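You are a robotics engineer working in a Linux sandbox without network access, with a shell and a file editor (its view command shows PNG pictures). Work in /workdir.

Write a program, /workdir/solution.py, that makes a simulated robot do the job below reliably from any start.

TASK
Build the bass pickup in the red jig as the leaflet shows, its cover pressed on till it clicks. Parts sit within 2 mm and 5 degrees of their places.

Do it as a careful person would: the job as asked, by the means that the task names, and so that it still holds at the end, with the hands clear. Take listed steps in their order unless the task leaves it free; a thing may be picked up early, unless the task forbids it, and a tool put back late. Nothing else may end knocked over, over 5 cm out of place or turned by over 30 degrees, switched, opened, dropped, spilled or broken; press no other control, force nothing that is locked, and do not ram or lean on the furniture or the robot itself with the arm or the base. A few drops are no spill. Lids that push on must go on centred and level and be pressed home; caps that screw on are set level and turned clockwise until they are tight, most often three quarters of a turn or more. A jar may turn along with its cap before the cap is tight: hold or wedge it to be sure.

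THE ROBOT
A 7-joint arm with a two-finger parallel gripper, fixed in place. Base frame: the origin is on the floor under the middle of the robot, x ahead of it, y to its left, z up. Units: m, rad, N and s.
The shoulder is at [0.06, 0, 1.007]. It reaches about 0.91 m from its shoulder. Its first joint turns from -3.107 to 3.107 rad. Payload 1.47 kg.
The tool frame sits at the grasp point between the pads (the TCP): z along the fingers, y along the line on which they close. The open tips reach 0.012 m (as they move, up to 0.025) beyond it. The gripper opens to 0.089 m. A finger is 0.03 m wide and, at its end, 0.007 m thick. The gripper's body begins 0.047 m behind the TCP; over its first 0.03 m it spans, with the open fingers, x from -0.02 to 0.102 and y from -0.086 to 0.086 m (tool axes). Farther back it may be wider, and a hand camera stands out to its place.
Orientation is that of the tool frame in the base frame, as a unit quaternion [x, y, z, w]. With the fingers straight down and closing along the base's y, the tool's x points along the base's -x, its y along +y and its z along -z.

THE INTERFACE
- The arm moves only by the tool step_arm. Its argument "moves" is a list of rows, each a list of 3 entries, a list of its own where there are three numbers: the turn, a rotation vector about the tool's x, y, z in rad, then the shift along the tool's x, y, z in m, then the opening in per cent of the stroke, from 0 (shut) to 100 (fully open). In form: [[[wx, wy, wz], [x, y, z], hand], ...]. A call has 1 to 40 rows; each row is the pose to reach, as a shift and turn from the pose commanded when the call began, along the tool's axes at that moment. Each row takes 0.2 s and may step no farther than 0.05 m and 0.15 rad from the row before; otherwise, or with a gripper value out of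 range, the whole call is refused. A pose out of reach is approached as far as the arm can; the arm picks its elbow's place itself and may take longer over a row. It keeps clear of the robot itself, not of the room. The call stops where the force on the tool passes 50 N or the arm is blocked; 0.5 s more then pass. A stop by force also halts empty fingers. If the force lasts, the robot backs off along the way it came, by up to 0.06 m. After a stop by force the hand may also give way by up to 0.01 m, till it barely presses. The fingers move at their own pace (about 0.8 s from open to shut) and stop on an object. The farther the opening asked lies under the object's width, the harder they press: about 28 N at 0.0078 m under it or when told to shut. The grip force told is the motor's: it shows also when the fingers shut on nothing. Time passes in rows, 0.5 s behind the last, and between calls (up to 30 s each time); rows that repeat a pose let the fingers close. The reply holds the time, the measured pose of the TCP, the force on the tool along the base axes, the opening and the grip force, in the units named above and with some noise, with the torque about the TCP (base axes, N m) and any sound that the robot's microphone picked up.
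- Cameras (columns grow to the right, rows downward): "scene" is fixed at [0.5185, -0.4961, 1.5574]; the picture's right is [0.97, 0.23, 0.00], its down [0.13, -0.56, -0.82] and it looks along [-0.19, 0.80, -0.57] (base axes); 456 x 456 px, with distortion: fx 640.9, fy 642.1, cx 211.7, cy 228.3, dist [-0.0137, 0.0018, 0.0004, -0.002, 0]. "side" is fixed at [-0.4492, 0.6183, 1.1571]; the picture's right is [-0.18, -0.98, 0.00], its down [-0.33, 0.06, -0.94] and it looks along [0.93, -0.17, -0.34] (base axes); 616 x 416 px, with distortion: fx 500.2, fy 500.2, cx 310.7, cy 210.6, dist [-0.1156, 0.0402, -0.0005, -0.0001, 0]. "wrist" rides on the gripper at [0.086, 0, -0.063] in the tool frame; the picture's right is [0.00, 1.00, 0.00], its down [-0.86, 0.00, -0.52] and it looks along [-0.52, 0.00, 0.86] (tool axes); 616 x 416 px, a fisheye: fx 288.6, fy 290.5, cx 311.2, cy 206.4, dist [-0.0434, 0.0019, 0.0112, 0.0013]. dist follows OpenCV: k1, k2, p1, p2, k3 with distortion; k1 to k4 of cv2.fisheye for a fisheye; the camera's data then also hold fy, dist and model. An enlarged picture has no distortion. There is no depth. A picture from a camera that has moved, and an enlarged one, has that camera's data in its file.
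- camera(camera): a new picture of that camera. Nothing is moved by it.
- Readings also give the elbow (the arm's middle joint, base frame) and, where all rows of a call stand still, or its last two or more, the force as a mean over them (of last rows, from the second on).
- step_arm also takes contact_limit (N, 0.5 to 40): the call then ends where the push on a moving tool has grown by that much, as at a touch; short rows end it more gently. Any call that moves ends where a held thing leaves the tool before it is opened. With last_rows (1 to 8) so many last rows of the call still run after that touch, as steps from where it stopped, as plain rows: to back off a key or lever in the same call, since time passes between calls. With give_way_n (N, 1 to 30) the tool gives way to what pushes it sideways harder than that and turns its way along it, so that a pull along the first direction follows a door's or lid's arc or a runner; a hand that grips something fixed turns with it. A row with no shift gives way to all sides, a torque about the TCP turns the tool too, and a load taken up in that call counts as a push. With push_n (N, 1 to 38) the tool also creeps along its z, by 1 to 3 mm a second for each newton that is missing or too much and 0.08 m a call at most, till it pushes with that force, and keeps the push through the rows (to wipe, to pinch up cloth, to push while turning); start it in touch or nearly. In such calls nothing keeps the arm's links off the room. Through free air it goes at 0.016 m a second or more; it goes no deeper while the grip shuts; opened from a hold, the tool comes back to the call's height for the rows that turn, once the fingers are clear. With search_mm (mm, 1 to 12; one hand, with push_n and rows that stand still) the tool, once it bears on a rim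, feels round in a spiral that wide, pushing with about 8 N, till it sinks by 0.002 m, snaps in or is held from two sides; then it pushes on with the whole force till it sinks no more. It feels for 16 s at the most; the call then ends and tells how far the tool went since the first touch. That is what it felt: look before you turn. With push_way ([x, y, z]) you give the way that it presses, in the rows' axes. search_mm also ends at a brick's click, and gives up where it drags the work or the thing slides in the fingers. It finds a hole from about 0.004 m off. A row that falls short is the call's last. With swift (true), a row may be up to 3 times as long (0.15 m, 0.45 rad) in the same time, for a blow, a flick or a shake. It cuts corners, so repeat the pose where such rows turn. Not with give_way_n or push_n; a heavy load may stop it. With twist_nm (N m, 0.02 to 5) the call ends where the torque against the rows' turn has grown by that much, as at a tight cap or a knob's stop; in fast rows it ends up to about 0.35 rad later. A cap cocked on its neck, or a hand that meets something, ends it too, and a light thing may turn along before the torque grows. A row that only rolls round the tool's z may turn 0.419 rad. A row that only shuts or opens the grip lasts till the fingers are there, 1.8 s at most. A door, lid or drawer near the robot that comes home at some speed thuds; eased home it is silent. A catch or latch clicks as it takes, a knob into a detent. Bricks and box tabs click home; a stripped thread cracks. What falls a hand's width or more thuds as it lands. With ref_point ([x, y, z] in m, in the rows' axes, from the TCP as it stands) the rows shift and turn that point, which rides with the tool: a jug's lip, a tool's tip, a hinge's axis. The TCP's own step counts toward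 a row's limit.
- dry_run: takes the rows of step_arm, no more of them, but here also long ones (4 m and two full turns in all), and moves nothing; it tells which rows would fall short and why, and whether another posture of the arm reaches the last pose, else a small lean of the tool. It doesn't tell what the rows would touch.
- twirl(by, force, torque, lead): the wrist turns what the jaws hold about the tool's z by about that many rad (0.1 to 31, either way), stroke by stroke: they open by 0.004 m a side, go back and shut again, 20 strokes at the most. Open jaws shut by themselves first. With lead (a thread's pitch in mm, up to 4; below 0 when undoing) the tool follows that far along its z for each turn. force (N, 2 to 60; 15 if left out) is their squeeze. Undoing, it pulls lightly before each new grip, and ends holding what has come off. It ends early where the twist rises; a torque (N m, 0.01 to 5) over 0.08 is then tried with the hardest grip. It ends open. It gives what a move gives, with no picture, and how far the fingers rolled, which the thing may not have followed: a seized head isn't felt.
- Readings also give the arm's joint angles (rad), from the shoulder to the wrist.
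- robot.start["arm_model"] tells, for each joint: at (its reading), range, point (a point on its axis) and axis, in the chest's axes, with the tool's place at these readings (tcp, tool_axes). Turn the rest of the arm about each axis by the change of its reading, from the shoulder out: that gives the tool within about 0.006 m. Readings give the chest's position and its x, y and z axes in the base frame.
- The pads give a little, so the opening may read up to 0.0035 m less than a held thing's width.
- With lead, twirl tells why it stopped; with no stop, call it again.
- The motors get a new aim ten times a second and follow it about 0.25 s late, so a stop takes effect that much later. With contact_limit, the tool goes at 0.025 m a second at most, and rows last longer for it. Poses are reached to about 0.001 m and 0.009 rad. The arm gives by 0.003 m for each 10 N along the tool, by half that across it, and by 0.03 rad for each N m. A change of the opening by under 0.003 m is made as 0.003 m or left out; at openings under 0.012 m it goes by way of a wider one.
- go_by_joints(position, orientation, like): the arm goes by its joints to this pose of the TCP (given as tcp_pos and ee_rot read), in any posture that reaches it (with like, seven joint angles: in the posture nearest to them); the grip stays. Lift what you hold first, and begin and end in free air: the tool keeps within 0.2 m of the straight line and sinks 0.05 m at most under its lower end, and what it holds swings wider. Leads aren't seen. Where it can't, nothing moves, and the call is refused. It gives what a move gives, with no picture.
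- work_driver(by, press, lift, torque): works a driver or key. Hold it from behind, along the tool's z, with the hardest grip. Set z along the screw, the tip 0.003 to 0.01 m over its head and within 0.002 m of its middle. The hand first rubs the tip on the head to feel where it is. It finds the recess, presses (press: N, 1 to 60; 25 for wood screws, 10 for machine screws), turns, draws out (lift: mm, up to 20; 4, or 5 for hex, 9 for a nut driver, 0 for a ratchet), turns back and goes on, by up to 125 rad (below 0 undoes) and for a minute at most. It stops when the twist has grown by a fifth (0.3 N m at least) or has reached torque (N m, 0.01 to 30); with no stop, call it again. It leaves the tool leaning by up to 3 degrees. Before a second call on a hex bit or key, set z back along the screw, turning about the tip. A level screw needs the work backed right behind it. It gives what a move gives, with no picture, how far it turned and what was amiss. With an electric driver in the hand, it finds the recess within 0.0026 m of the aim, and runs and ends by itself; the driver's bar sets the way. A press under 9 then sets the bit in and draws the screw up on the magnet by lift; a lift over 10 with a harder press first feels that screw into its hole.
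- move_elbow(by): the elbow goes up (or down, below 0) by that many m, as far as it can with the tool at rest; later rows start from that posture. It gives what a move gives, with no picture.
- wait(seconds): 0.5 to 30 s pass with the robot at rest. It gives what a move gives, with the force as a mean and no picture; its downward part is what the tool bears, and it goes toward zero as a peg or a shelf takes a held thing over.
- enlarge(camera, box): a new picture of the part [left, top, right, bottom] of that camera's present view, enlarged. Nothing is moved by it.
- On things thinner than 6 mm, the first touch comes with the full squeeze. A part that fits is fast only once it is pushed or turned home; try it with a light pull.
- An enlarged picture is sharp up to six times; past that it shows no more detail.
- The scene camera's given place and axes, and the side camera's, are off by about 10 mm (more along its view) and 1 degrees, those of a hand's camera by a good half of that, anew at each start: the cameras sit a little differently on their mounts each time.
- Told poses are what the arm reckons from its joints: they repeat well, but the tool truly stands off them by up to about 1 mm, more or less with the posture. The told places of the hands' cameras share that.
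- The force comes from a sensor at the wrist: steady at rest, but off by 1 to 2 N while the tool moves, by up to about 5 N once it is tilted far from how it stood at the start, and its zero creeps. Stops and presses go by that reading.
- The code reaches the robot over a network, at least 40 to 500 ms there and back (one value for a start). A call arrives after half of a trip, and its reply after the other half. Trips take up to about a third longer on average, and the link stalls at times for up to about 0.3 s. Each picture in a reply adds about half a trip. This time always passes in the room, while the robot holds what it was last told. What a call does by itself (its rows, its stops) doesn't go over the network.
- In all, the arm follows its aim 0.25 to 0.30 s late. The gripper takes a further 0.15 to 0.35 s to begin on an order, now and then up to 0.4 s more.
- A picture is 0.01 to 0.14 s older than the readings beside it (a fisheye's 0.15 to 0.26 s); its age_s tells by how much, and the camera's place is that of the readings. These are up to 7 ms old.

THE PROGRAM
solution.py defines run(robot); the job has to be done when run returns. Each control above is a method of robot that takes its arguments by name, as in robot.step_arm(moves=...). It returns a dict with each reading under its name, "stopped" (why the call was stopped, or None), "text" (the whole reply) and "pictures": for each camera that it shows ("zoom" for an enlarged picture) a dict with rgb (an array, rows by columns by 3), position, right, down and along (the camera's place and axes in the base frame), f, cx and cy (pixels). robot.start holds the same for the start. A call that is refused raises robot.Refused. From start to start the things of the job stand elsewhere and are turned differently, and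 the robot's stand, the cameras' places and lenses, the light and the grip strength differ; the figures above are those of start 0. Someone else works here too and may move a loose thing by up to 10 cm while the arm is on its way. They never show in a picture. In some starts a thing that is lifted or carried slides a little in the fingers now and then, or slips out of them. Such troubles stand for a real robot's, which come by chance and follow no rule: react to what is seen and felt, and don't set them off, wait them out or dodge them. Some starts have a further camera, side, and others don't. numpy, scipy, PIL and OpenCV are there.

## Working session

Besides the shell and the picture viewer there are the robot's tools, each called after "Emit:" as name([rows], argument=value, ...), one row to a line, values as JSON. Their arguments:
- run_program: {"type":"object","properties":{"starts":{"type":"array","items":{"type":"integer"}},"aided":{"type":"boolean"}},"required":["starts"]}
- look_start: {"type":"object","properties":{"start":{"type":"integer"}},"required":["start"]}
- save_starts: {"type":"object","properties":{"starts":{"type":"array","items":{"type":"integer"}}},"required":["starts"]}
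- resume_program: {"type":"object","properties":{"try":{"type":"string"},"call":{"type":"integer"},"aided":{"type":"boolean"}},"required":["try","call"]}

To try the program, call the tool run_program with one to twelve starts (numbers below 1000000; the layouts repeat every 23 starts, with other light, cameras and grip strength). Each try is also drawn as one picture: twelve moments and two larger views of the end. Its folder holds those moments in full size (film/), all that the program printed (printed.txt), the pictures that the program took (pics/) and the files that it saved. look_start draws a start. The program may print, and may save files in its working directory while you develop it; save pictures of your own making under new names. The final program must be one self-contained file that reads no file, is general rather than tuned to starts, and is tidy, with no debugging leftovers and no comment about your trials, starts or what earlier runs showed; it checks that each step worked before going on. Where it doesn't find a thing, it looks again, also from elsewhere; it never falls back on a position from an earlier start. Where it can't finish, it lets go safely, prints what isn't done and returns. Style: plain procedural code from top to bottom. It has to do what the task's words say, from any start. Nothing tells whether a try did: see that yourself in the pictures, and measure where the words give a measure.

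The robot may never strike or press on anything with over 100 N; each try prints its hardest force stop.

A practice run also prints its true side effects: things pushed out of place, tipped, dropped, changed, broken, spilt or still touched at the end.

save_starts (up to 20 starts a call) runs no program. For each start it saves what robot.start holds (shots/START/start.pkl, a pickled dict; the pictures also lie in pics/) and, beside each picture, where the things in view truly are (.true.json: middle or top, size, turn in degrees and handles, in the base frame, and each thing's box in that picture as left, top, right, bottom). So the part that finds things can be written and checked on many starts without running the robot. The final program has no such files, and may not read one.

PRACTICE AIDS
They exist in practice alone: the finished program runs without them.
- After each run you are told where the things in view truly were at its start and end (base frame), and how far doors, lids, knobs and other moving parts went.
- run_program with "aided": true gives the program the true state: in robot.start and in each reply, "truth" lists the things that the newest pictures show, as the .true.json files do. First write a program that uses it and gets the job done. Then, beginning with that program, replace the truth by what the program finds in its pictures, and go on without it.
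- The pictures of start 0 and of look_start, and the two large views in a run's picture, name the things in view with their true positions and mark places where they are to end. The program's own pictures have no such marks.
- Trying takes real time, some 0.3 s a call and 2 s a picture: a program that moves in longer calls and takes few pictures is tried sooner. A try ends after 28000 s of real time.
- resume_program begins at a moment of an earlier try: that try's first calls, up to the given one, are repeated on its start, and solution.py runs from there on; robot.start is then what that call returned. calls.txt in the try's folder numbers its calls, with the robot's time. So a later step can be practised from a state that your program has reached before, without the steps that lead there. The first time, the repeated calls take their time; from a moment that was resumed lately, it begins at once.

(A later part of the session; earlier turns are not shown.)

```bash
cd /workdir; cat src/h_do.py
```

```text
# ---------------------------------------------------------------- moving over the bench

def carried_boxes(tool):
    held = state["held"]
    load = boxes_of(held["kind"], tool @ held["hold"])[:1] if held else []
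    return hand_boxes(tool, max(state["gap"], state["opening"])) + load


def raised(tool, height):
    """The pose, lifted if need be, so that the hand and its load stay this high over the jig."""
    return shifted(tool, UP * max(0.0, state["jig"][2, 3] + height - lowest(carried_boxes(tool))))


def check_load():
    held = state["held"]
    if held and state["gap"] < max(MM, held["width"] - 0.005):
        state["held"] = None
        raise Mishap("the %s is not in the fingers" % held["kind"])


def travel(robot, goal):
    """Takes the hand to a pose by a way over the parts and clear of the leaflet, and lets it come to rest."""
    start = state["aim"]
    for height in (0.036, 0.07, 0.11, 0.16):
        way = [raised(pose, height) for pose in [start] + line(start, goal, 0.04)]
        if all(gaps(carried_boxes(pose), [sheet]).min() > 0.01 for pose in way[1:-1] for sheet in state["leaflet"]):
            break
    way = [start] + [shifted(start, UP * 0.006)] * bool(state["held"]) + way + [goal]
    rows = [row for a, b in zip(way, way[1:]) if np.abs(a - b).max() > 1e-4 for row in line(a, b, 0.049)]
    if not follow(robot, rows + [goal] * 2):
        print("travel stopped", state["reply"]["text"].split("\n")[-1])  #D
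        check_load()
        move(robot, raised(state["aim"], 0.1))
        if not (go_by_joints(robot, raised(goal, 0.09)) and move(robot, goal, rest=2)):
            check_load()
            raise Mishap("the arm did not get where it should")
    check_load()


def straighten_arm(robot, point):
    """Undoes the elbow's drift to one side, on the way toward a point."""
    if abs(state["joints"][2]) > 0.6:
        high = raised(state["aim"], 0.11)
        move(robot, high)
        between = apply(state["kit"], (apply(inverse(state["kit"]), point)[0] / 2, -0.05, 0.15))
        go_by_joints(robot, tool_pose(between, np.clip(tool_angles(high)[0], -2.5, 2.5)))


def let_go(robot):
    """Opens the fingers a little and draws them back from the part."""
    state["opening"], state["held"] = state["gap"] + RELEASE + 0.4 * MM, None
    start = state["aim"]
    follow(robot, [start] * 3 + [shifted(start, approach(start) * lift) for lift in (0.004, 0.012, 0.025, 0.04)] + [shifted(start, approach(start) * 0.04)] * 2)


# ---------------------------------------------------------------- looking for the parts

def viewpoints(point, distance, headings):
    """Reachable poses from which the camera looks down on a point."""
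    for heading, lean in headings:
        toward = azimuth(point) + heading * DEG
        pose = looking_pose(point, distance, heading * DEG, 20 * DEG, lean * DEG * np.array([np.sin(toward), -np.cos(toward), 0]))
        pose = raised(pose, 0.036)
        clear = all(gaps(hand_boxes(pose, STROKE), [sheet]).min() > 0.015 for sheet in state["leaflet"])
        if clear and np.linalg.norm((apply(pose, (0, 0, -0.3)) - SHOULDER)[:2]) > 0.2 and joint_angles(pose) is not None:
            yield pose


def free_seats(kind):
    return [seat for seat in SEATS[kind] if not any((thing["kind"], thing["seat"]) == (kind, seat) for thing in state["built"])]


def locate_jig(views):
    """Finds the jig in some views, even if it has been moved far."""
    if track_jig(views, []) is None:
        jig, support = max((fit_jig_alone(view, state["jig"][2, 3]) for view in views), key=lambda fit: fit[1])
        if support < 0.4:
            raise Mishap("the jig was not seen")
        turned = wrap(2 * (yaw_of(jig) - yaw_of(state["jig"]))) / 2
        place_jig(level_pose(np.r_[jig[:2, 3], state["jig"][2, 3]], yaw_of(state["jig"]) + turned))


def look_for_jig(robot):
    """Looks for the jig from high above, past the part in the hand."""
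    middle = state["jig"][:3, 3]
    travel(robot, looking_pose(middle, 0.33, tool_angles(state["aim"])[0], 3 * DEG))
    locate_jig([take_view(robot, middle + 0.18 * np.array([(a, b, 0) for a, b in CORNERS]))])


def survey(robot, wide=False):
    """Looks over the whole kit and lists the loose parts. The wide look covers more, and from the other side."""
    state["opening"] = STROKE
    views = []
    headings = [(-70, 14), (-40, 14), (-110, 14), (-20, 20), (0, 28), (-150, 14), (70, 14)]
    headings = [(-heading if wide else heading, lean) for heading, lean in headings]
    columns, rows = ((-0.3, -0.13, 0.04, 0.21, 0.38), (0.08, -0.16)) if wide else ((-0.2, -0.04, 0.12, 0.28), (0.04, -0.12))
    for index, x in enumerate(columns):
        for y in rows[::(-1) ** index]:
            point = apply(state["kit"], (x, y, -0.01))
            pose = next(viewpoints(point, 0.27, headings), None)
            if pose is not None:
                straighten_arm(robot, point)
                travel(robot, pose)
                views.append(take_view(robot, apply(state["kit"], [(x + 0.14 * a, y + 0.14 * b, -0.01) for a, b in CORNERS])))
    state["leaflet"] = state["leaflet"] or find_leaflet(views)
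    locate_jig(views)
    area = state["kit"] @ pose_of((0.04, -0.02, 0)), 0.4 + 0.1 * wide, 0.22 + 0.04 * wide
    state["things"] = []
    for kind in COLOURS:
        if free_seats(kind):
            state["things"] += detect(kind, len(free_seats(kind)), views, area, state["things"])
    for thing in state["things"]:  #D
        print("  ", thing["kind"], (apply(inverse(state["jig"]), centre_of(thing)) / MM).round(1), "up %.2f merit %.2f" % (thing["pose"][2, 2], thing["merit"]))  #D


def inspect(robot, kind, point):
    """Looks at one part from close by and from three sides, and lists it as a loose part."""
    state["opening"] = STROKE
    reach = half_sizes(kind).max() + 0.03
    poses = list(viewpoints(point, 0.17, [(heading, lean) for lean in (0, 14, 28) for heading in range(-150, 151, 30)]))
    views, eyes = [], [state["aim"] @ state["mount"]]
    for count in range(3):
        if poses:
            apart = [min(np.linalg.norm((pose @ state["mount"] - eye)[:3, 3]) for eye in eyes[count > 0:]) for pose in poses]
            turning = [abs(tool_angles(pose)[0] - tool_angles(state["aim"])[0]) for pose in poses]
            pose = poses.pop(int(np.argmax(np.minimum(apart, 0.09) * count - 0.01 * np.array(turning))))
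            travel(robot, pose)
            eyes.append(pose @ state["mount"])
            views.append(take_view(robot, point + reach * np.array([(a, b, 0) for a, b in CORNERS])))
    area = level_pose(np.r_[point[:2], state["jig"][2, 3]], 0), reach + 0.02, reach + 0.02
    found = detect(kind, 1, views, area, state["things"]) if views else []
    if not found:
        raise Mishap("the %s is not where it was expected" % kind)
    print("inspected", kind, (apply(inverse(state["jig"]), centre_of(found[0])) / MM).round(1), "up", found[0]["pose"][2, :3].round(2), "merit %.2f" % found[0]["merit"], "off", ((centre_of(found[0]) - point) / MM).round(1))  #D
    state["things"].append(dict(found[0], inspected=True))
    return state["things"][-1]


# ---------------------------------------------------------------- taking and placing parts

def corners_of(kind, pose, margin=0.0):
    half = half_sizes(kind) + margin
    return apply(pose, [middle_of(kind) + half * (a, b, c) for a, b in CORNERS for c in (-1, 1)])


def others_than(thing):
    return [other for other in state["things"] if other is not thing]


def plain(thing):
    """Whether a part's pose is known well enough to plan a grip on it."""
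    return thing.get("inspected") or (abs(thing["pose"][2, 2]) > 0.995 and thing["merit"] > 0.6)


def in_the_way(thing):
    """Whether a loose part lies where the pickup is being built."""
    zone = state["jig"] @ pose_of(UP * 0.031), np.array([0.056, 0.038, 0.03])
    return gaps(boxes_of(thing["kind"], thing["pose"], 0.3)[:1], [zone]).min() < 0


def choose(robot, kind, seat):
    """The plan for a part that is in the way, or else for the easiest of this kind. Doubtful ones get a closer look first."""
    while True:
        best = None
        things = list(filter(in_the_way, state["things"])) or [thing for thing in state["things"] if thing["kind"] == kind]
        for thing in sorted(things, key=lambda thing: (not upright(thing), not plain(thing), -thing["merit"])):
            if not plain(thing):
                state["things"] = others_than(thing)
                inspect(robot, thing["kind"], centre_of(thing))
                break
            plan = plan_grip(thing, seat if thing["kind"] == kind and not thing.get("tried") else None, others_than(thing))
            if plan and (best is None or plan["cost"] < best["cost"]):
                best = plan
            if best and best["cost"] < 15:
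                return best
        else:
            return best


def pick(robot, plan):
    """Looks at a part from close by, corrects the grip to where it lies, and shuts the fingers on it.

    A spacer is a little higher than wide, so the fingers' gap tells whether it lies on its side.
    """
    thing, kind = plan["thing"], plan["thing"]["kind"]
    straighten_arm(robot, centre_of(thing))
    state["opening"] = plan["opening"]
    back = approach(plan["tool"])
    travel(robot, shifted(plan["tool"], back * 0.035))
    view = take_view(robot, corners_of(kind, thing["pose"], 0.012))
    screens = state["leaflet"] + thing_boxes(others_than(thing) + state["built"]) + fixed_boxes()[1:]
    slack = (3, 3, 0.15, 0.3, 0.3, 0.01 if kind == "pole" and upright(thing) else 3)
    pose, support = fit_shape(kind, thing["pose"], [view], slack, screens=screens)
    match = colour_match(kind, pose, [view], screens)[0]
    change = pose @ inverse(thing["pose"])
    print("pick", kind, plan.get("info"), "cost %.1f floor %.1f" % (plan["cost"], plan.get("floor", 0) / MM), "support %.2f match %.2f" % (support, match),  #D
          "moved", ((apply(change, centre_of(thing)) - centre_of(thing)) / MM).round(1), (turn_vector(change[:3, :3]) / DEG).round(1))  #D
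    if match < 0.1 or support < (0.25 if match > 0.5 else 0.4):
        raise Mishap("the %s is no longer where it was seen" % kind)
    thing["pose"], tool = pose, change @ plan["tool"]
    sink = tip_reach(plan["width"]) - tip_reach(plan["opening"]) + 0.002 if plan["to_floor"] else 0.0
    rows = [shifted(tool, back * height) for height in np.r_[0.025, 0.016, np.arange(0.012, 0.0041, -0.002), np.arange(0.003, -sink - 1e-4, -0.001)]]
    reached = follow(robot, line(state["aim"], rows[0]) + rows[1:] + rows[-1:], contact_limit=3)
    short = (state["tool"][:3, 3] - tool[:3, 3]) @ back
    if not reached and short > 0.002:
        print("short", short / MM, state["reply"]["text"].split("\n")[-1])  #D
        move(robot, shifted(tool, back * 0.03))
        raise Mishap("the fingers met something on their way to the %s" % kind)
    state["opening"] = 0.0
    follow(robot, [state["aim"]] * 3)
    hold = inverse(state["tool"]) @ pose
    hold = shifted(hold, (0, -apply(hold, middle_of(kind))[1], 0))
    if kind == "spacer" and upright(thing) and SPACER_WIDTH < state["gap"] < 0.01 and state["rolls"] < 3:
        hold, plan["direct"] = on_its_side(hold), False
        state["rolls"] += 1
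        print("rolled", state["gap"])  #D
    state.update(things=others_than(thing), held={"kind": kind, "hold": hold, "width": plan["width"]})
    print("  closed: short %.1f gap %.1f of %.1f" % (short / MM, state["gap"] / MM, plan["width"] / MM), "force", state["reply"]["force"], state["reply"]["finger_force"])  #D
    check_load()


def look_at_hold(view):
    """Refits how the held part sits between the pads, where it may have slid or swung."""
    held, tool = state["held"], view["tool"]
    kind, prior = held["kind"], tool @ held["hold"]
    spin = 0.01 if kind == "pole" and abs(held["hold"][2, 2]) > 0.9 else 0.7
    pose, support = fit_shape(kind, prior, [view], (1.5, 0.5, 0.8, 0.5, 4, spin), axes=tool[:3, :3])
    pads = pose_of((0, 0, tip_reach(held["width"]) - 0.003))
    if support < 0.7 or np.abs(corners_of(kind, pose) - corners_of(kind, prior)).max() > 0.002:
        for x, z, pitch in [(x, z, pitch) for x in (0, -4, 4) for z in (0, 3, 6) for pitch in (0, -9, 9)]:
            start = tool @ pads @ pose_of(MM * np.array([x, 0, z]), turn((0, pitch * DEG, 0))) @ inverse(pads) @ held["hold"]
            fit = fit_shape(kind, start, [view], (2, 0.5, 2, 3, 8, spin), axes=tool[:3, :3])
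            if fit[1] > support + 0.03:
                pose, support = fit
    change = inverse(tool) @ pose @ inverse(held["hold"])  #D
    print("  hold support %.2f" % support, "shift", ((apply(inverse(tool) @ pose, middle_of(held["kind"])) - apply(held["hold"], middle_of(held["kind"]))) / MM).round(1), (turn_vector(change[:3, :3]) / DEG).round(1))  #D
    if support > 0.35:
        held["hold"] = inverse(tool) @ pose


def look_at_seat(view, kind, seat, screens):
    """Where a view shows a seat to be: by the jig, and more exactly by the baseplate or a pole's coil."""
    jig = track_jig([view], screens)
    if jig is None:
        raise Mishap("the jig is no longer where it was")
    change, pose = jig @ inverse(state["jig"]), seat_pose(seat)
    bases = [thing for thing in state["built"] if thing["kind"] == ("coil" if kind == "pole" else "baseplate")]
    if bases:
        base = min(bases, key=lambda thing: np.linalg.norm(centre_of(thing) - pose[:3, 3]))
        screens = screens + thing_boxes([thing for thing in state["built"] if thing is not base]) + boxes_of("jig", jig)[1:]
        seen, support = fit_shape(base["kind"], change @ base["pose"], [view], (0.6, 0.6, 0.1, 0.1, 0.1, 0.6), (1.5, 1, 0.7, 0.4, 0.4), screens)
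        print("  base", base["kind"], "support %.2f" % support, (apply(inverse(change @ base["pose"]), seen[:3, 3]) / MM).round(1), "%.1f" % (wrap(yaw_of(seen) - yaw_of(base["pose"])) / DEG))  #D
        if support > 0.55:
            change = seen @ inverse(base["pose"])
    return change @ pose


def look_at_part(robot, kind, seat):
    """How far a new picture shows a part to be beside and over its seat, or None if it shows none there."""
    view = take_view(robot, corners_of("baseplate", state["jig"], 0.015))
    home = look_at_seat(view, kind, seat, boxes_of(kind, seat_pose(seat)))
    screens = boxes_of("jig", state["jig"])[1:] + thing_boxes(state["built"]) * (kind != "cover")
    slack = (0.5, 0.5, 3, 0.3, 0.3, 0.01) if kind == "pole" else (0.7, 1.5, 2, 2, 2, 2)
    fits = [fit_shape(kind, shifted(home, UP * height), [view], slack, screens=screens, axes=home[:3, :3]) for height in (0, 0.003)]
    pose, support = max(fits, key=lambda fit: fit[1])
    off = corners_of(kind, pose) - corners_of(kind, home)
    match = colour_match(kind, pose, [view], screens)[0]
    print("  seated support %.2f match %.2f" % (support, match), "side %.1f z %.1f..%.1f" % (np.abs(off[:, :2]).max() / MM, off[:, 2].min() / MM, off[:, 2].max() / MM))  #D
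    return (np.abs(off[:, :2]).max(), off[:, 2].max()) if support > 0.45 and match > 0.15 else None


def touch_top(robot, tool, start):
    """Lowers the fingertips from this height over a pose till they touch. Returns how far over the pose that is."""
    heights = np.r_[np.arange(start, 0.006, -0.002), MM * np.arange(5, -5, -1), -4 * MM]
    move(robot, shifted(tool, UP * start))
    follow(robot, [shifted(tool, UP * height) for height in heights], contact_limit=2)
    print("  touch %.1f" % ((state["tool"][2, 3] - tool[2, 3]) / MM))  #D
    return state["tool"][2, 3] - tool[2, 3]


def hover_over(robot, kind, seat):
    """Takes the shut fingers over a seat. Returns the tool pose at which they touch a part that is home in it."""
    home = seat_pose(seat)
    tool = touching_pose(apply(home, 2 * middle_of(kind)), yaw_of(home) + (kind == "pole") * np.pi / 2)
    state["opening"] = 0.0
    travel(robot, shifted(tool, UP * 0.024))
    return tool


def help_home(robot, kind, seat):
    """Feels how high a part stands in its seat, and presses it down its guides or rubs it off a rim. True if it is home."""
    tool = hover_over(robot, kind, seat)
    rise = touch_top(robot, tool, 0.024)
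    for force in (8, 14):
        if FLUSH < rise < (GUIDES[kind] - 4) * MM:
            push_down(robot, force, 8)
        elif FLUSH < rise < 0.007:
            angles = np.arange(0, 4.5 * np.pi, 0.55)
            rows = [shifted(state["aim"], min(0.0004 * angle, 0.0018) * np.array([np.cos(angle), np.sin(angle), 0])) for angle in angles]
            follow(robot, rows + [state["aim"]] * 2, push_n=2.5)
        else:
            break
        print("  helped to %.1f" % ((state["tool"][2, 3] - tool[2, 3]) / MM), state["reply"]["force"])  #D
        rise = touch_top(robot, tool, rise + 0.003)
    move(robot, shifted(tool, UP * 0.04))
    return abs(rise) < FLUSH


def lower_into(robot, seat):
    """Aligns the held part with its seat by eye and lowers it. True if it went in, None if it cannot from this grip."""
    held = state["held"]
    kind, entry = held["kind"], GUIDES[held["kind"]] * MM
    seating = fit_in(kind, seat_pose(seat), held["hold"], held["width"], state["things"], 2.5)
    if seating is None:
        return None
    travel(robot, shifted(seating["pose"], UP * (entry + 0.006)) @ inverse(held["hold"]))
    view = take_view(robot, np.r_[corners_of("baseplate", state["jig"], 0.008), corners_of(kind, state["tool"] @ held["hold"], 0.004)])
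    look_at_hold(view)
    target = look_at_seat(view, kind, seat, boxes_of(kind, view["tool"] @ held["hold"]))
    seating = fit_in(kind, target, held["hold"], held["width"], state["things"], 2.5)
    if seating is None:
        return None
    home, lift = seating["pose"] @ inverse(held["hold"]), seating["lift"]
    move(robot, shifted(home, UP * (entry + 0.003)), 0.01, rest=1)
    print("  over", ((state["tool"][:3, 3] - home[:3, 3]) / MM).round(1), "lift", lift / MM)  #D
    heights = np.r_[entry + MM * np.arange(2, -2.1, -1), np.arange(entry - 0.004, -0.003, -0.002)]
    end = lift if lift else -0.002
    follow(robot, [shifted(home, UP * height) for height in np.r_[heights[heights > end], end, end]], contact_limit=3)
    print("  down", ((state["tool"][:3, 3] - home[:3, 3]) / MM).round(1), state["reply"]["force"], bool(state["reply"]["stopped"]))  #D
    check_load()
    touched = state["tool"][2, 3] - home[2, 3]
    allowed = {"pole": 0.014, "cover": 0.006, "coil": max(lift + 0.002, 0.004)}.get(kind, min(lift + 0.0013, 0.0022))
    if touched > allowed and state["reply"]["stopped"]:
        push_down(robot, 3, search_mm=2.5)
        print("  search", ((state["tool"][:3, 3] - home[:3, 3]) / MM).round(1), state["reply"]["force"], "t %.1f" % (_LOG[-1][2]["t"] - _LOG[-2][2]["t"]), state["reply"]["text"].split("\n")[-1][:40])  #D
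        check_load()
    return bool(state["tool"][2, 3] - home[2, 3] < (allowed if entry > 0.004 else entry + 0.002))


def count_in(kind, seat):
    state["built"].append({"kind": kind, "seat": seat, "pose": seat_pose(seat)})


def sits(robot, kind, seat, side, rise):
    """Whether a part that is seen this far beside and over its seat is in it. Low or doubtful parts are also felt."""
    if GUIDES[kind] > 4 and side < 0.0017 and rise < (UNCLICKED + MM if kind == "cover" else 0.0016):
        return True
    return kind != "cover" and side < 0.004 and rise < 0.008 + 0.007 * (kind == "pole") and help_home(robot, kind, seat)


def insert(robot, seat):
    """Puts the held part into its seat and checks that it sits there. If it will not go in, it stays in the hand."""
    kind = state["held"]["kind"]
    for _ in range(3):
        result = lower_into(robot, seat)
        if result is not False:
            break
    if result:
        let_go(robot)
        offset = look_at_part(robot, kind, seat)
        if sits(robot, kind, seat, *offset) if offset else kind == "pole" and help_home(robot, kind, seat):
            count_in(kind, seat)
        else:
            state["doubt"] = kind == "coil"
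            inspect(robot, kind, apply(seat_pose(seat), middle_of(kind)))


def adopt(robot, kind):
    """Counts a loose part that is found lying in a free seat as built in. True if there is one."""
    for seat in free_seats(kind):
        home = seat_pose(seat)
        for thing in state["things"]:
            if thing["kind"] == kind and abs(thing["pose"][2, 2]) > 0.99 and not thing.get("tried"):
                askew = abs(thing["pose"][:3, 0] @ home[:3, 1]) * half_sizes(kind)[0] * (kind != "pole")
                side = np.linalg.norm((centre_of(thing) - home[:3, 3])[:2]) + askew
                rise = corners_of(kind, thing["pose"])[:, 2].max() - corners_of(kind, home)[:, 2].max()
                if sits(robot, kind, seat, side, rise):
                    state["things"] = others_than(thing)
                    count_in(kind, seat)
                    return True
                thing["tried"] = side < 0.004
    return False


def set_down(robot):
    """Sets the held part down on a free spot, and returns it as a thing in the pose in which it was let go."""
    held = state["held"]
    for looked in (False, True):
        tool = plan_rest(held)
        if tool is None:
            raise Trouble("there is no free spot for the %s" % held["kind"])
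        travel(robot, shifted(tool, UP * (0.008 if looked else 0.02)))
        if not looked:
            look_at_hold(take_view(robot, corners_of(held["kind"], state["tool"] @ held["hold"], 0.01)))
    move(robot, shifted(tool, -UP * 0.004), 0.001, contact_limit=2)
    print("set down", held["kind"], (apply(inverse(state["jig"]), apply(state["tool"] @ held["hold"], middle_of(held["kind"]))) / MM).round(1), "up", (state["tool"] @ held["hold"])[2, :3].round(2), "dz %.1f" % ((state["tool"][2, 3] - tool[2, 3]) / MM), state["reply"]["force"])  #D
    check_load()
    thing = {"kind": held["kind"], "pose": state["tool"] @ held["hold"]}
    let_go(robot)
    return thing


def check_bed(robot):
    """Feels whether the magnet and the spacers are still home, as far as no coil lies on them."""
    state["doubt"] = False
    covered = [thing["seat"][1] for thing in state["built"] if thing["kind"] == "coil"]
    for thing in state["built"][1:]:
        if all(y * thing["seat"][1] < 0 for y in covered) and not help_home(robot, thing["kind"], thing["seat"]):
            state["built"] = [other for other in state["built"] if other is not thing]
            raise Mishap("a %s has left its seat" % thing["kind"])


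def place_next(robot, kind):
    """Fills a free seat of this kind. A part that lies badly or in the way is instead set down elsewhere, for a better grip."""
    if state["stale"] and state["held"]:
        look_for_jig(robot)
    elif state["stale"]:
        survey(robot, wide=state["stale"] % 2 == 0)
        state["stale"] = 0
    if not state["held"] and not adopt(robot, kind):
        if state["doubt"] and not any(map(in_the_way, state["things"])):
            check_bed(robot)
        seat = free_seats(kind)[0]
        plan = choose(robot, kind, seat_pose(seat))
        if plan is None:
            raise Mishap("no %s was found that can be taken" % kind)
        pick(robot, plan)
        if plan["direct"]:
            insert(robot, seat)
    if state["held"]:
        left = set_down(robot)
        found = inspect(robot, left["kind"], centre_of(left))
        if left["kind"] == "spacer" and not upright(left):
            found["pose"] = on_its_side(found["pose"])


def open_steps():
    return [kind for kind in SEATS if free_seats(kind)]


def build(robot):
    """Puts the parts in, step by step. After a mishap the kit is looked over anew, every other time more widely."""
    most, attempts, mishaps = 0, 0, 0
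    while open_steps():
        snapshot()  #D
        if len(state["built"]) >= LAST: raise Trouble("LAST")  #D
        try:
            place_next(robot, open_steps()[0])
        except (Mishap, robot.Refused) as mishap:
            print("Looking again, as %s." % mishap)
            mishaps += 1
            state["stale"] = mishaps
        attempts += 1
        if len(state["built"]) > most:
            most, attempts, mishaps = len(state["built"]), 0, 0
        if attempts == 16:
            raise Trouble("a %s could not be put in" % open_steps()[0])


def press_cover(robot):
    """Presses on the cover's middle with shut fingers till it clicks, and feels that it stays down."""
    tool = hover_over(robot, "cover", SEATS["cover"][0])
    touch_top(robot, tool, 0.012)
    for force in (20, 28, 36):
        push_down(robot, force, 12)
        print("press", force, "%.1f" % ((state["tool"][2, 3] - tool[2, 3]) / MM), state["reply"]["force"], state["reply"]["text"].split("\n")[13:])  #D
        clicked = "snap" in state["reply"]["text"] or "click" in state["reply"]["text"]
        if clicked:
            break
    rise = touch_top(robot, tool, 0.006)
    move(robot, shifted(tool, UP * 0.04))
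    if abs(rise) > FLUSH + clicked * 0.5 * MM:
        raise Trouble("the cover did not click home")


def clear_hand(robot):
    """Sets down what the hand still holds, and lifts the open hand clear of the work."""
    if state["held"]:
        try:
            set_down(robot)
        except (Trouble, Mishap, robot.Refused):
            move(robot, shifted(state["aim"], -UP * 0.3), 0.004, contact_limit=3)
            let_go(robot)
    move(robot, shifted(state["aim"], UP * 0.04))
    state["opening"] = STROKE
    move(robot, shifted(state["aim"], UP * 0.06), rest=2)
```

```bash
cd /workdir; cat src/f_find.py src/g_plan.py
```

```text
# ---------------------------------------------------------------- finding the parts

def middle_of(kind):
    return MM * UP * (SHAPES[kind][0][5] + SHAPES[kind][0][6]) / 2


def half_sizes(kind):
    return np.array([SHAPES[kind][0][2] * MM, SHAPES[kind][0][3] * MM, middle_of(kind)[2]])


def centre_of(thing):
    return apply(thing["pose"], middle_of(thing["kind"]))


def fixed_boxes():
    """The table, the kit's board and the jig."""
    slab = state["jig"] @ pose_of(-6 * MM * UP), MM * np.array([75, 46, 6])
    return boxes_of("table", state["kit"]) + boxes_of("board", state["kit"]) + [slab] + boxes_of("jig", state["jig"])[1:]


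def thing_boxes(things):
    return [box for thing in things for box in boxes_of(thing["kind"], thing["pose"])]


def ground(points, boxes):
    """The height of what lies under some points, the boxes being about level."""
    heights = np.full(points.shape[:-1], -np.inf)
    for pose, half in boxes:
        inside = np.all(np.abs(apply(inverse(pose), points)[..., :2]) < half[:2], axis=-1)
        heights = np.maximum(heights, np.where(inside, pose[2, 3] + half[2], -np.inf))
    return np.maximum(heights, state["jig"][2, 3] + SHAPES["table"][0][6] * MM)


def measure_wood(views):
    """The colour of the board round the jig, which serves as the reference for all colours."""
    ring = apply(state["jig"], MM * np.array([[(x, y, -12) for x in range(-90, 91, 10) for y in (-75, -65, 65, 75)]]))
    colours = [sample(view["image"], project(view, ring))[in_picture(view, project(view, ring))] for view in views]
    state["wood"] = np.median(np.concatenate(colours), axis=0)


def likeness(view, kind, slack=1.0):
    """How much each pixel has the colour of a kind of part, from 0 to 255. Leaning faces need more slack."""
    if (kind, slack) not in view:
        image = cv2.GaussianBlur(view["image"], (0, 0), 1.0)
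        red, green, blue = np.moveaxis(np.log((image + 4) / np.float32(state["wood"] + 4)), -1, 0)
        (warm, warm_spread), (cool, cool_spread), (darkest, brightest) = COLOURS[kind]
        brightness = (red + green + blue) / 3
        outside = np.maximum(0, np.maximum(darkest - brightness, brightness - brightest))
        distance = ((red - green - warm) / warm_spread) ** 2 + ((blue - green - cool) / cool_spread) ** 2 + (outside / 0.1) ** 2
        glare = (image[..., 1] > 240) * (kind in ("baseplate", "pole")) | (brightness > 0.2) * (blue - green > 0.15) * (kind == "pole")
        view[kind, slack] = np.uint8(255 * np.maximum(1 / (1 + (distance / slack ** 2) ** 2 / 2), glare))
    return view[kind, slack]


def loose_likeness(view, kind):
    """The likeness to any side of a part that may lie in any way."""
    faces = likeness(view, kind, 1.0 if kind == "pole" else LEANING_SLACK)
    return np.maximum(faces, likeness(view, "winding")) if kind == "coil" else faces


def open_pixels(view, boxes):
    """A mask of the pixels that neither the fingers nor these boxes take up."""
    mask = np.full(view["image"].shape[:2], 255, np.uint8)
    lattice = np.stack(np.meshgrid(*[np.linspace(-1, 1, 5)] * 3), -1).reshape(-1, 3)
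    for pose, half in finger_boxes(view["tool"], view["gap"]) + boxes:
        pixels = project(view, apply(pose, lattice * (half + MM)))
        pixels = pixels[np.abs(pixels).max(1) < 9000]
        if len(pixels) > 2:
            cv2.fillConvexPoly(mask, cv2.convexHull(np.int32(pixels.round())), 0)
    return mask


def plan_view(views, maps, masks, grid):
    """Maps of likeness laid on a level grid, as a mean over their views."""
    total, count = 0.0, 0.0
    for view, alike, mask in zip(views, maps, masks):
        pixels = cv2.resize(np.float32(project(view, grid[1::3, 1::3])), grid.shape[1::-1])
        seen = sample(mask, pixels) / np.float32(255)
        total, count = total + seen * sample(alike, pixels) / np.float32(255), count + seen
    return total / np.maximum(count, 1)


def find_leaflet(views):
    """A box round the leaflet that leans behind the board, from the white line of its foot."""
    table = state["kit"] @ pose_of((0, 0.18, -0.02))
    grid = plane_grid(table, 0.36, 0.06, MM)
    white = plan_view(views, [likeness(view, "pole") for view in views], [open_pixels(view, []) for view in views], grid)
    white = cv2.morphologyEx(np.uint8(white > 0.3), cv2.MORPH_OPEN, np.ones((3, 25)))
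    columns = np.nonzero(white.any(0))[0]
    if len(columns) < 150:
        return []
    foot = white.argmax(0)[columns]
    slope, offset = least_squares(lambda line: line[0] * columns + line[1] - foot, (0, np.median(foot)), loss="cauchy").x
    rows = np.clip(slope * columns + offset + 2, 0, len(white) - 1).astype(int)
    columns = columns[white[rows, columns] > 0]
    runs = np.split(columns, np.nonzero(np.diff(columns) > 30)[0] + 1)
    left, right = max(runs, key=len)[[0, -1]] + (-10, 10)
    middle = MM * np.array([(left + right) / 2 - 360, slope * (left + right) / 2 + offset - 61.5, 0])
    sheet = table @ level_pose(middle, slope) @ pose_of(rotation=turn((-LEAFLET_LEAN, 0, 0)))
    return [(sheet @ pose_of((0, 0.02, 0.17)), np.array([MM * (right - left) / 2, 0.02, 0.17]))]


def stencil(half, round_ends, yaw, step):
    """A filter that answers to a patch of this size and turn that stands out from its surroundings."""
    reach = int((np.hypot(*half[:2]) + 0.005) / step) + 1
    points = plane_grid(level_pose(0, -yaw), (reach + 0.5) * step, (reach + 0.5) * step, step)
    points = np.abs(points + turn(-UP * yaw) @ (step / 2, step / 2, 0))[..., :2]
    radius = half[1] if round_ends else 0
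    beyond = points - half[:2] + radius
    distance = np.linalg.norm(np.maximum(beyond, 0), axis=-1) + np.minimum(beyond.max(-1), 0) - radius
    inside, ring = distance < -0.5 * MM, (distance > 1.5 * MM) & (distance < 5 * MM)
    return np.float32(inside / inside.sum() - 0.8 * ring / ring.sum())


def candidates(kind, posture, views, maps, masks, area):
    """Places (centre, yaw, merit) where a part in this posture shows in the views, the best first."""
    frame, half_length, half_width = area
    half = np.abs(posture) @ half_sizes(kind)
    step = MM if kind == "pole" else 1.5 * MM
    yaws = [0] if half[0] == half[1] else np.arange(0, np.pi, 0.2 if kind == "pole" else 0.087)
    round_ends = kind in ("coil", "pole") and posture[2, 2] > 0.5
    stencils = [stencil(half, round_ends, yaw, step) for yaw in yaws]
    lift = half[2] * (1.5 if kind == "pole" and not round_ends else 2)
    levels = [-0.020, -0.012, -0.004] + [0.002, 0.011, 0.021] * bool(state["built"])
    found = []
    for level in levels:
        grid = plane_grid(frame @ pose_of(UP * (level + lift)), half_length, half_width, step)
        grid = grid[:grid.shape[0] // 3 * 3, :grid.shape[1] // 3 * 3]
        picture = plan_view(views, maps, masks, grid)
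        merits = np.array([cv2.filter2D(picture, -1, one, borderType=cv2.BORDER_REPLICATE) for one in stencils])
        merit = merits.max(0)
        for row, column in np.argwhere((merit > 0.25) & (merit == cv2.dilate(merit, np.ones((9, 9))))):
            yaw = yaw_of(frame) + yaws[merits[:, row, column].argmax()]
            found.append((grid[row, column] - UP * (lift - half[2]), yaw, merit[row, column]))
    found.sort(key=lambda entry: -entry[2])
    return [entry for index, entry in enumerate(found)
            if all(np.linalg.norm((entry[0] - other[0])[:2]) > max(0.3 * half[0], 0.006) for other in found[:index])]


def resting_poses(kind, posture, centre, yaw):
    """The poses in which a part at about this place can rest on what is known, then some that need another support."""
    half = np.abs(posture) @ half_sizes(kind)
    flat = np.stack(np.meshgrid(*[np.linspace(-h, h, int(h / 0.0015) + 2) for h in half[:2] * 0.95], 0), -1).reshape(-1, 3)
    heights = ground(apply(level_pose(centre, yaw), flat), fixed_boxes() + thing_boxes(state["built"]))
    resting = []
    for x, y in 0.25 * np.minimum(half[:2], 0.02) * np.array([(0, 0)] + CORNERS):
        plane = linprog((x, y, 1), -np.c_[flat[:, :2], np.ones(len(flat))], -heights,
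                        bounds=[(-0.55, 0.55), (-0.55, 0.55), (None, None)]).x
        if all(np.abs((plane - other) * (half[0], half[1], 1)).max() > MM for other in resting):
            resting.append(plane)
    propped = [(0, 0, centre[2] - half[2])]
    if half[0] > half[1]:
        slopes = [(sign * min(0.35, 0.005 / half[0]), 0) for sign in (-1, 1)] + [(0, sign * 0.35) for sign in (-1, 1)]
        propped += [(x, y, heights.min() + abs(x) * half[0] + abs(y) * half[1]) for x, y in slopes[:2 if kind == "pole" else 4]]
    poses = []
    for x_slope, y_slope, height in resting + propped:
        normal = unit(np.array([-x_slope, -y_slope, 1]))
        forward = unit(np.array([1, 0, x_slope]))
        rotation = turn(UP * yaw) @ np.stack([forward, np.cross(normal, forward), normal], 1) @ posture
        place = np.r_[centre[:2], height + half[2] / normal[2]]
        poses.append(pose_of(place - rotation @ middle_of(kind), rotation))
    return poses[:len(resting)], poses[len(resting):]


def colour_match(kind, pose, views, screens):
    """How much a part's upturned face has its colour, as a mean over the views that show it, and their number."""
    half = half_sizes(kind)
    face = np.abs(pose[2, :3]).argmax()
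    spread = np.array([0.35, 0.35, 0.8] if kind == "pole" else [0.85, 0.7, 0.7])
    points = np.stack(np.meshgrid(*[np.linspace(-1, 1, n) for n in (9, 4, 4)]), -1).reshape(-1, 3) * spread * half
    if kind == "pole" and face != 2:
        points = apply(pose, points * UP + middle_of(kind)) + UP * half[0] + np.cross(UP, pose[:3, 2]) * points[:, :1]
    else:
        points[:, face] = np.sign(pose[2, face]) * half[face]
        for x, y, radius in HOLES.get(kind, []) * int(face == 2):
            points = points[np.hypot(points[:, 0] - x * MM, points[:, 1] - y * MM) > (radius + 1) * MM]
        points = apply(pose, points + middle_of(kind))
    colour = "winding" if kind == "coil" and face != 2 else kind
    slack = LEANING_SLACK if abs(pose[2, face]) < 0.97 and kind != "pole" else 1.0
    total, count = 0.0, 0.0
    for view in views:
        pixels = project(view, points)
        seen = in_picture(view, pixels) & ~hidden(view["camera"][:3, 3], points, finger_boxes(view["tool"], view["gap"]) + screens)
        total += np.sum(sample(likeness(view, colour, slack), pixels[None])[0] * seen) / 255 / len(points)
        count += seen.mean()
    return total / max(count, 0.5), count


def judge(kind, pose, support, views, screens):
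    """A fitted part as a thing, with a merit from its edges, its colour and the number of views that show it."""
    match, count = colour_match(kind, pose, views, screens)
    merit = np.sqrt(support) * match ** (1.0 if kind == "pole" else 0.5) * min(1.0, 0.7 + 0.15 * count)
    return {"kind": kind, "pose": pose, "merit": merit, "views": views, "count": count}


def settle_on(kind, posture, centre, yaw, views, screens):
    """The best fit among the ways in which a part can rest at a place."""
    best = {"merit": 0}
    slack = (6, 6, 0.5, 0.3, 0.3, 1) if kind == "pole" and posture[2, 2] > 0.5 else (6, 6, 0.5, 0.7, 1, 6)
    for starts, doubt, looseness in zip(resting_poses(kind, posture, centre, yaw), (1.0, 0.88), (1, 4)):
        for start in starts if best["merit"] < 0.8 else []:
            fit = fit_shape(kind, start, views, np.array(slack) * looseness, screens=screens, axes=turn(UP * yaw))
            thing = judge(kind, *fit, views, screens)
            if thing["merit"] * doubt > best["merit"]:
                best = dict(thing, merit=thing["merit"] * doubt)
    return best


def tumble(kind, centre, yaw, views, maps, screens):
    """The best fit of a part that may lean in any way. Poses are drawn till they fill its colour in all views, then fitted."""
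    posture = turn(TOPPLED[kind]) if kind == "pole" else np.eye(3)
    half = np.abs(posture) @ half_sizes(kind)
    body = 0.85 * half * np.stack(np.meshgrid(*[np.linspace(-1, 1, n) for n in (7, 3, 2)]), -1).reshape(-1, 3)
    below = near(fixed_boxes() + thing_boxes(state["built"]), centre, half[0] + 0.02)
    random = np.random.default_rng(0)
    best = {"merit": 0}
    for roll in DEG * np.array(ROLLS[kind]):
        mean, spread = np.r_[centre, roll, 0, yaw], np.array([0.01, 0.01, 0.01, 0.15, 0.6 if kind == "pole" else 0.25, 0.2])
        for _ in range(7):
            draws = mean + spread * random.standard_normal((400, 6))
            points = draws[:, None, :3] + body @ Rotation.from_euler("xyz", draws[:, 3:]).inv().as_matrix()
            filled = np.mean([sample(alike, project(view, points)) for view, alike in zip(views, maps)], axis=(0, 2))
            sunk = np.mean(points[..., 2] < ground(points, below), axis=1)
            draws = draws[np.argsort(sunk - filled)[:40]]
            mean, spread = draws.mean(0), 1.2 * draws.std(0)
        rotation = Rotation.from_euler("xyz", mean[3:]).as_matrix() @ posture
        start = pose_of(mean[:3] - rotation @ middle_of(kind), rotation)
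        fit = fit_shape(kind, start, views, (6, 6, 6, 15, 15, 15), (4, 3, 2, 2, 1.2, 0.7, 0.4), screens)
        best = max(best, judge(kind, *fit, views, screens), key=lambda thing: thing["merit"])
    return dict(best, merit=0.88 * best["merit"])


def sort_out(options, taken, screens):
    """The believable fits, the best first, less those that share their room or their pixels with a better one."""
    chosen = []
    for thing in sorted(options, key=lambda option: -option["merit"]):
        if thing["merit"] < 0.35 or any(overlap(thing, other) for other in chosen + taken):
            continue
        if thing["merit"] < 0.65 and any(np.linalg.norm(centre_of(thing) - place) < 0.015 for place in state["ghosts"]):
            continue
        if colour_match(thing["kind"], thing["pose"], thing["views"], screens + thing_boxes(chosen))[1] > 0.5 * thing["count"]:
            chosen.append(thing)
    return chosen


def detect(kind, wanted, views, area, known, thorough):
    """The loose parts of one kind that some views show within an area, besides the known ones.

    A thorough search goes on, where some are missing, to parts that have fallen and lean in any way.
    """
    screens = state["leaflet"] + thing_boxes(known + state["built"])
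    taken = [thing for thing in state["built"] if thing["kind"] in (kind, "magnet" if kind == "coil" else kind)]
    masked = state["leaflet"] + thing_boxes(known + taken) + boxes_of("jig", state["jig"])[1:]
    masks = [open_pixels(view, masked) for view in views]
    options = []
    for posture in [np.eye(3)] + ([turn(TOPPLED[kind])] if kind in TOPPLED else []):
        maps = [likeness(view, kind) for view in views]
        for centre, yaw, _ in candidates(kind, posture, views, maps, masks, area)[:wanted + 2 + wanted // 2]:
            showing = [view for view in views if in_picture(view, project(view, centre), -20)]
            options.append(settle_on(kind, posture, centre, yaw, showing, screens))
< truncated lines 261-263 >
...iews]
        maps = [loose_likeness(view, kind) for view in views]
        signed = [np.float32(alike / 255 - 0.5) * (mask > 0) for alike, mask in zip(maps, masks)]
        posture = turn(TOPPLED[kind]) if kind == "pole" else np.eye(3)
        inner = area[0], min(area[1], 0.28), min(area[2], 0.16)
        for centre, yaw, _ in candidates(kind, posture, views, maps, masks, inner)[:5]:
            showing = [index for index, view in enumerate(views) if in_picture(view, project(view, centre), -20)]
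            options.append(tumble(kind, centre, yaw, [views[i] for i in showing], [signed[i] for i in showing], screens))
    return sort_out(options, taken, screens)[:wanted]


def overlap(thing, other):
    """Whether two things take up the same room."""
    return gaps(boxes_of(thing["kind"], thing["pose"], 0.3)[:1], boxes_of(other["kind"], other["pose"], 0.3)[:1]).min() < -1.5 * MM


def gaps(boxes, others):
    """How far apart each pair of boxes is at the least; below zero they overlap."""
    first, second = np.array([box[0] for box in boxes])[:, None], np.array([box[0] for box in others])[None]
    axes = [np.swapaxes(side[..., :3, :3], -1, -2) for side in np.broadcast_arrays(first, second)]
    crossed = np.cross(axes[0][..., :, None, :], axes[1][..., None, :, :]).reshape(len(boxes), len(others), 9, 3)
    ways = unit(np.concatenate(axes + [crossed + 1e-7 * axes[0][..., :1, :]], axis=2))
    extent = np.abs(ways @ first[..., :3, :3]) @ np.array([box[1] for box in boxes])[:, None, :, None]
    extent += np.abs(ways @ second[..., :3, :3]) @ np.array([box[1] for box in others])[None, :, :, None]
    return (np.abs(ways @ (second - first)[..., :3, 3:]) - extent).max((2, 3))


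# ---------------------------------------------------------------- planning grips

def obstacles(things, room):
    """Boxes that the hand has to keep out of: the furniture and what is built, widened by the room, and loose things."""
    level = fixed_boxes() + thing_boxes(state["built"])
    return ([(pose, half + (room, room, 0)) for pose, half in level] + [(pose, half + room) for pose, half in thing_boxes(things)]
            + [(pose, half + room + MM) for pose, half in state["leaflet"]])


def near(boxes, point, distance):
    """Those boxes that come within a distance of a point."""
    return [box for box in boxes if np.linalg.norm(np.maximum(np.abs(apply(inverse(box[0]), point)) - box[1], 0)) < distance]


def lowest(boxes):
    return min(pose[2, 3] - np.abs(pose[2, :3]) @ half for pose, half in boxes)


def bottom_of(kind, pose):
    """The height of a part's lowest point."""
    return apply(pose, rims(kind)[0])[:, 2].min()


def upright(thing):
    return abs(thing["pose"][2, 2]) > 0.7


def seat_pose(seat):
    return state["jig"] @ pose_of(MM * np.array(seat))


def grip_frames(thing):
    """The places at which a part can be pinched.

    Each has a frame whose y is the line along which the fingers close and whose z is up, the half sizes of the faces
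    that the pads meet (y being half the width), the wanted and least bite, a cost, and whether it suits the seat.
    """
    kind, pose, half = thing["kind"], thing["pose"], half_sizes(thing["kind"])
    rotation, centre, bites = pose[:3, :3], centre_of(thing), BITES[kind]
    quarter = turn(UP * np.pi / 2)
    if kind == "pole" and upright(thing):
        grips = [(centre, rotation @ turn(UP * yaw), half * (0, 1, 0.93), bites, 0, True) for yaw in np.arange(0, np.pi, 15 * DEG)]
    elif kind == "pole":
        side = unit(np.cross(UP, rotation[:, 2]))
        rotation = np.stack([rotation[:, 2], side, np.cross(rotation[:, 2], side)], 1)
        grips = [(centre, rotation, np.array([0.93 * half[2], half[1], 0]), (4.2, 2.2), 0, False),
                 (centre, rotation @ quarter, half[[0, 2, 1]] * (0.7, 1, 0.7), (6.5, 3.5), 0, False)]
    else:
        if not upright(thing):
            rotation, half = rotation @ turn((np.sign(rotation[2, 1]) * -np.pi / 2, 0, 0)), half[[0, 2, 1]]
        grips = [(centre, rotation, half - (SHAPES[kind][0][4] * MM, 0, 0), bites, 5 * (not upright(thing)), upright(thing))]
        if 2 * half[0] < STROKE - 0.006:
            grips.append((centre, rotation @ quarter, half[[1, 0, 2]], bites, 0, False))
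        if kind == "baseplate":
            grips += [(apply(pose, MM * np.array([x, 0, 11])), rotation, MM * np.array([0, 13.2, 5]), (8.5, 5), 1.5, True) for x in (-43.5, 43.5)]
    return [(pose_of(place, frame @ turn(UP * flip)), *rest) for place, frame, *rest in grips for flip in (0, np.pi)]


def pinch(frame, half, shift, pitch, roll):
    """The tool pose at which both pads just reach a part's faces, the width they meet and the width they must pass."""
    rotation = turn((roll, 0, 0)) @ turn((0, -pitch, 0)) @ FINGERS_DOWN
    faces = np.stack(np.meshgrid(np.linspace(-1, 1, 41), (-1, 1), (-1, 1)), -1).reshape(2, -1, 3) * half @ rotation
    middle = np.array([shift, 0, half[2]]) @ rotation
    covered = np.abs(faces[..., 0] - middle[0]) < 0.0141
    if not covered.any(1).all():
        return None
    depth = np.where(covered, faces[..., 2], np.inf).min(1).max()
    width = 2 * half[1] * np.cos(roll) + half[2] * abs(np.sin(roll))
    place = rotation @ (middle[0], 0, depth - tip_reach(width))
    return frame @ pose_of(place, rotation), width, np.ptp(faces[..., 1])


def approach(tool):
    """The way out of a grip: back along the fingers, or straight up where they lean far."""
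    return -tool[:3, 2] if tool[2, 2] < -0.8 else UP


def fit_in(kind, seat, hold, width, others, leeway=0.0):
    """The best way to bring a held part to its seat: its pose there, the height at which to let go, and the cost."""
    best = None
    boxes = near(obstacles(others, 0.2 * MM), seat[:3, 3], 0.15)
    heading = tool_angles(state["aim"])[0]
    spin = yaw_of(pose_of(rotation=FINGERS_DOWN) @ hold) if kind == "pole" else 0
    for yaw in np.arange(4) * np.pi / 2 if kind == "pole" else (0, np.pi):
        pose = seat @ level_pose(0, yaw + spin)
        tool = pose @ inverse(hold)
        for lift in MM * np.arange(0, DROPS[kind] + leeway + 0.1, 0.5):
            if gaps(hand_boxes(shifted(tool, UP * lift), width, RELEASE), boxes).min() > (0.2 * MM if kind != "baseplate" else -0.1 * MM):
                cost = (20 if kind == "pole" else 150) * lift + 0.15 * abs(tool_angles(tool)[0] - heading) + 0.5 * abs(np.sin(yaw))
                if (best is None or cost < best["cost"]) and joint_angles(shifted(tool, UP * 0.02)) is not None:
                    best = {"pose": pose, "lift": lift, "cost": cost}
                break
    return best


def needs_steep_grip(thing):
    return thing["kind"] in ("pole", "spacer") and not upright(thing)


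def steep_grip(frame, half):
    """A grip with the pads' corners on a toppled part, from which bringing the hand upright rights the part too."""
    rotation = turn((0, -STEEP, 0)) @ FINGERS_DOWN
    corner = np.array([min(0.005 - half[0], MM), 0, 0.5 * MM - min(half[:2])])
    return frame @ pose_of(corner - rotation @ (-0.015, 0, tip_reach(2 * half[1])), rotation)


def steep_plans(thing, others, room=3 * MM):
    """The steep grips that fit: on the rear end of a lying pole, or on the end faces of a spacer that lies on its side."""
    frames = grip_frames(thing)
    for frame, half, *_ in frames[:2] if thing["kind"] == "pole" else frames[2:]:
        tool = steep_grip(frame, half)
        clear = gaps(hand_boxes(tool, 2 * half[1], 0.009), obstacles(others, room))
        if frame[2, 2] > 0.995 and clear[:2].min() > -0.6 * MM and clear[2:].min() > 3 * MM:
            if all(joint_angles(shifted(tool, UP * lift)) is not None for lift in (0, 0.05)):
                yield {"thing": thing, "tool": tool, "width": 2 * half[1], "opening": 2 * half[1] + 0.009,
                       "to_floor": thing["kind"] == "pole", "direct": False, "cost": 10}


def grip_options(thing, others, seat):
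    """Ways to set the fingers on a thing, the plainest first; those that cannot serve for its seat come last."""
    surroundings = [(spare * MM, near(obstacles(others, room * MM), centre_of(thing), 0.2), penalty)
                    for spare, room, penalty in ((5.5, 6, 0), (4, 3, 0.8), (3, 1.5, 2), (2, 0.7, 5))]
    standing = thing["kind"] == "pole" and upright(thing)
    options = []
    for frame, half, bites, extra, suits in grip_frames(thing):
        heading = tool_angles(frame @ pose_of(rotation=FINGERS_DOWN))[0]
        extra += 0.2 * abs(heading + 1.2 * standing) + 1.5 * (abs(heading) > 155 * DEG)
        own = boxes_of("baseplate", thing["pose"])[:1] + boxes_of("baseplate", thing["pose"])[5:] if half[0] == 0 and not standing else []
        shifts = (0, 4, -4, 7, -7, 10, -10, 13, -13, 14.7, -14.7) if half[0] < 0.02 else (0, 4, -4, 8, -8, 13, -13, 20, -20, 28, -28, 36, -36, 44, -44)
        for shift in MM * np.array([shift for shift in shifts if abs(shift) * MM < half[0] + (0.012 if half[0] else 0.0105)]):
            for pitch in DEG * np.array((0, 6, -6, 12, -12, 18, -18, 24, -24, 32, 40, 48)):
                for roll in DEG * np.array((0,) if standing else (0, 7, -7, 14, -14)):
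                    hopeful = suits and roll == 0 and seat is not None
                    cost = extra + 60 * abs(shift) + 6 * abs(pitch) + 30 * abs(roll)
                    options += [(cost + penalty + 20 * (not hopeful), hopeful, frame, half, bites, shift, pitch, roll, spare, boxes + own)
                                for spare, boxes, penalty in surroundings]
    return sorted(options, key=lambda option: option[0])


def plan_grip(thing, seat, others):
    """The best grip on a thing, or None. It is direct if the part can go from it straight into the seat."""
    kind = thing["kind"]
    best = next(steep_plans(thing, others), None) if needs_steep_grip(thing) and seat is not None else None
    out_of_reach = set()
    for cost, hopeful, frame, half, (wanted, least), shift, pitch, roll, spare, boxes in grip_options(thing, others, seat):
        if best and cost >= best["cost"] - 0.3:
            break
        attitude = (id(frame), pitch, roll, round(shift / 0.02))
        pinched = attitude not in out_of_reach and pinch(frame, half, shift, pitch, roll)
        if not pinched:
            continue
        touching, width, passage = pinched
        opening = min(STROKE, max(passage + 2 * spare, 0.0122))
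        if gaps(hand_boxes(touching @ pose_of(UP * least * MM), width, opening - width), boxes).min() < 0.4 * MM:
            continue
        if any(joint_angles(shifted(touching, approach(touching) * lift)) is None for lift in (0.025, -least * MM)):
            out_of_reach.add(attitude)
            continue
        for bite in np.linspace(wanted, least, 6):
            tool = touching @ pose_of(UP * bite * MM)
            hand = hand_boxes(tool, width, opening - width)
            if gaps(hand, boxes).min() < 0.4 * MM:
                continue
            firm = bite > 3.3 or kind == "baseplate"
            direct = hopeful and firm and fit_in(kind, seat, inverse(tool) @ thing["pose"], width, others) is not None
            total = cost + 2.5 * (wanted - bite) / (wanted - least) + 20 * (hopeful and not direct)
            if best is None or total < best["cost"]:
                floor = gaps(hand, fixed_boxes() + thing_boxes(state["built"])).min()
                best = {"thing": thing, "tool": tool, "width": width, "opening": opening, "direct": direct, "cost": total,
                        "to_floor": floor < MM and bite < 2.6}
                best.update(floor=floor, info=np.round((width / MM, shift / MM, pitch / DEG, roll / DEG, bite, spare / MM), 1))  #D
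            if direct or not hopeful:
                break
    return best


def rest_attitude(held):
    """How to lean the hand to set the held part down the right way up, and the tool's height over the ground then."""
    kind, hold = held["kind"], held["hold"]
    axis = hold[:3, 1 if kind == "spacer" and abs(hold[2, 2]) < min(0.6, abs(hold[2, 1])) else 2]
    axis = -axis if axis[2] > 0 else axis
    if kind == "pole" and axis[2] > -np.cos(36 * DEG):
        axis = unit(axis * axis[2] - UP)
    normal = np.cross(axis, -UP)
    options = []
    for angle in np.linspace(1, 0, 11) * min(np.arccos(np.clip(-axis[2], -1, 1)), 50 * DEG):
        tool = pose_of(rotation=FINGERS_DOWN @ turn(unit(normal) * angle))
        part = bottom_of(kind, tool @ hold)
        drop = max(0.0, part - lowest(hand_boxes(tool, held["width"], RELEASE)))
        options.append((max(drop, 1.5 * MM) - 0.003 * angle, tool, drop - part))
    return min(options, key=lambda option: option[0])[1:]


def plan_rest(held):
    """A tool pose that sets the held part on a free, level spot from which it can be taken well."""
    kind = held["kind"]
    attitude, height = rest_attitude(held)
    boxes = obstacles(state["things"], 4 * MM)
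    spots = [apply(state["kit"], (x, y, 0)) for x in np.arange(-0.24, 0.35, 0.02) for y in np.arange(-0.17, 0.09, 0.02)]
    spots.sort(key=lambda spot: abs(np.linalg.norm((spot - SHOULDER)[:2]) - 0.53) + 0.4 * np.linalg.norm(spot - state["jig"][:3, 3])
               + 6 * (kind == "pole") * ground(spot, fixed_boxes()))
    for margin in (0.024, 0.014):
        for spot in spots:
            for heading in DEG * np.array((0, -30, 30, -60, 60, -90, 90, -120, 120, -150, 150)):
                tool = level_pose(0, azimuth(spot) + heading) @ attitude
                tool = shifted(tool, spot * (1, 1, 0) - apply(tool @ held["hold"], middle_of(kind)) * (1, 1, 0))
                tool = shifted(tool, UP * (ground(spot, fixed_boxes()) + height))
                thing = {"kind": kind, "pose": tool @ held["hold"]}
                frame = level_pose(spot, yaw_of(thing["pose"]))
                half = np.abs(frame[:3, :3].T @ thing["pose"][:3, :3]) @ half_sizes(kind) + margin
                under = ground(plane_grid(frame, half[0], half[1], 0.004), fixed_boxes() + thing_boxes(state["things"]))
                if np.ptp(under) > MM or under.max() > state["jig"][2, 3] - MM:
                    continue
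                if gaps(hand_boxes(shifted(tool, UP * MM), held["width"], 0.012), boxes).min() < 0 or joint_angles(tool) is None:
                    continue
                if not needs_steep_grip(thing) or next(steep_plans(laid_flat(thing), state["things"], 0.008), None):
                    return tool
    return None


def laid_flat(thing):
    """A toppled part as it comes to rest when it is let go."""
    kind, centre, axis = thing["kind"], centre_of(thing), unit(thing["pose"][:3, 2] * (1, 1, 0))
    centre[2] = ground(centre, fixed_boxes()) + half_sizes(kind)[1]
    rotation = np.stack([np.cross(UP, axis), UP, axis], 1)
    return {"kind": kind, "pose": pose_of(centre - rotation @ middle_of(kind), rotation)}


def on_its_side(pose):
    """A spacer's pose, rolled by a quarter turn about its length."""
    return pose @ pose_of(middle_of("spacer"), turn((np.pi / 2, 0, 0))) @ pose_of(-middle_of("spacer"))
```

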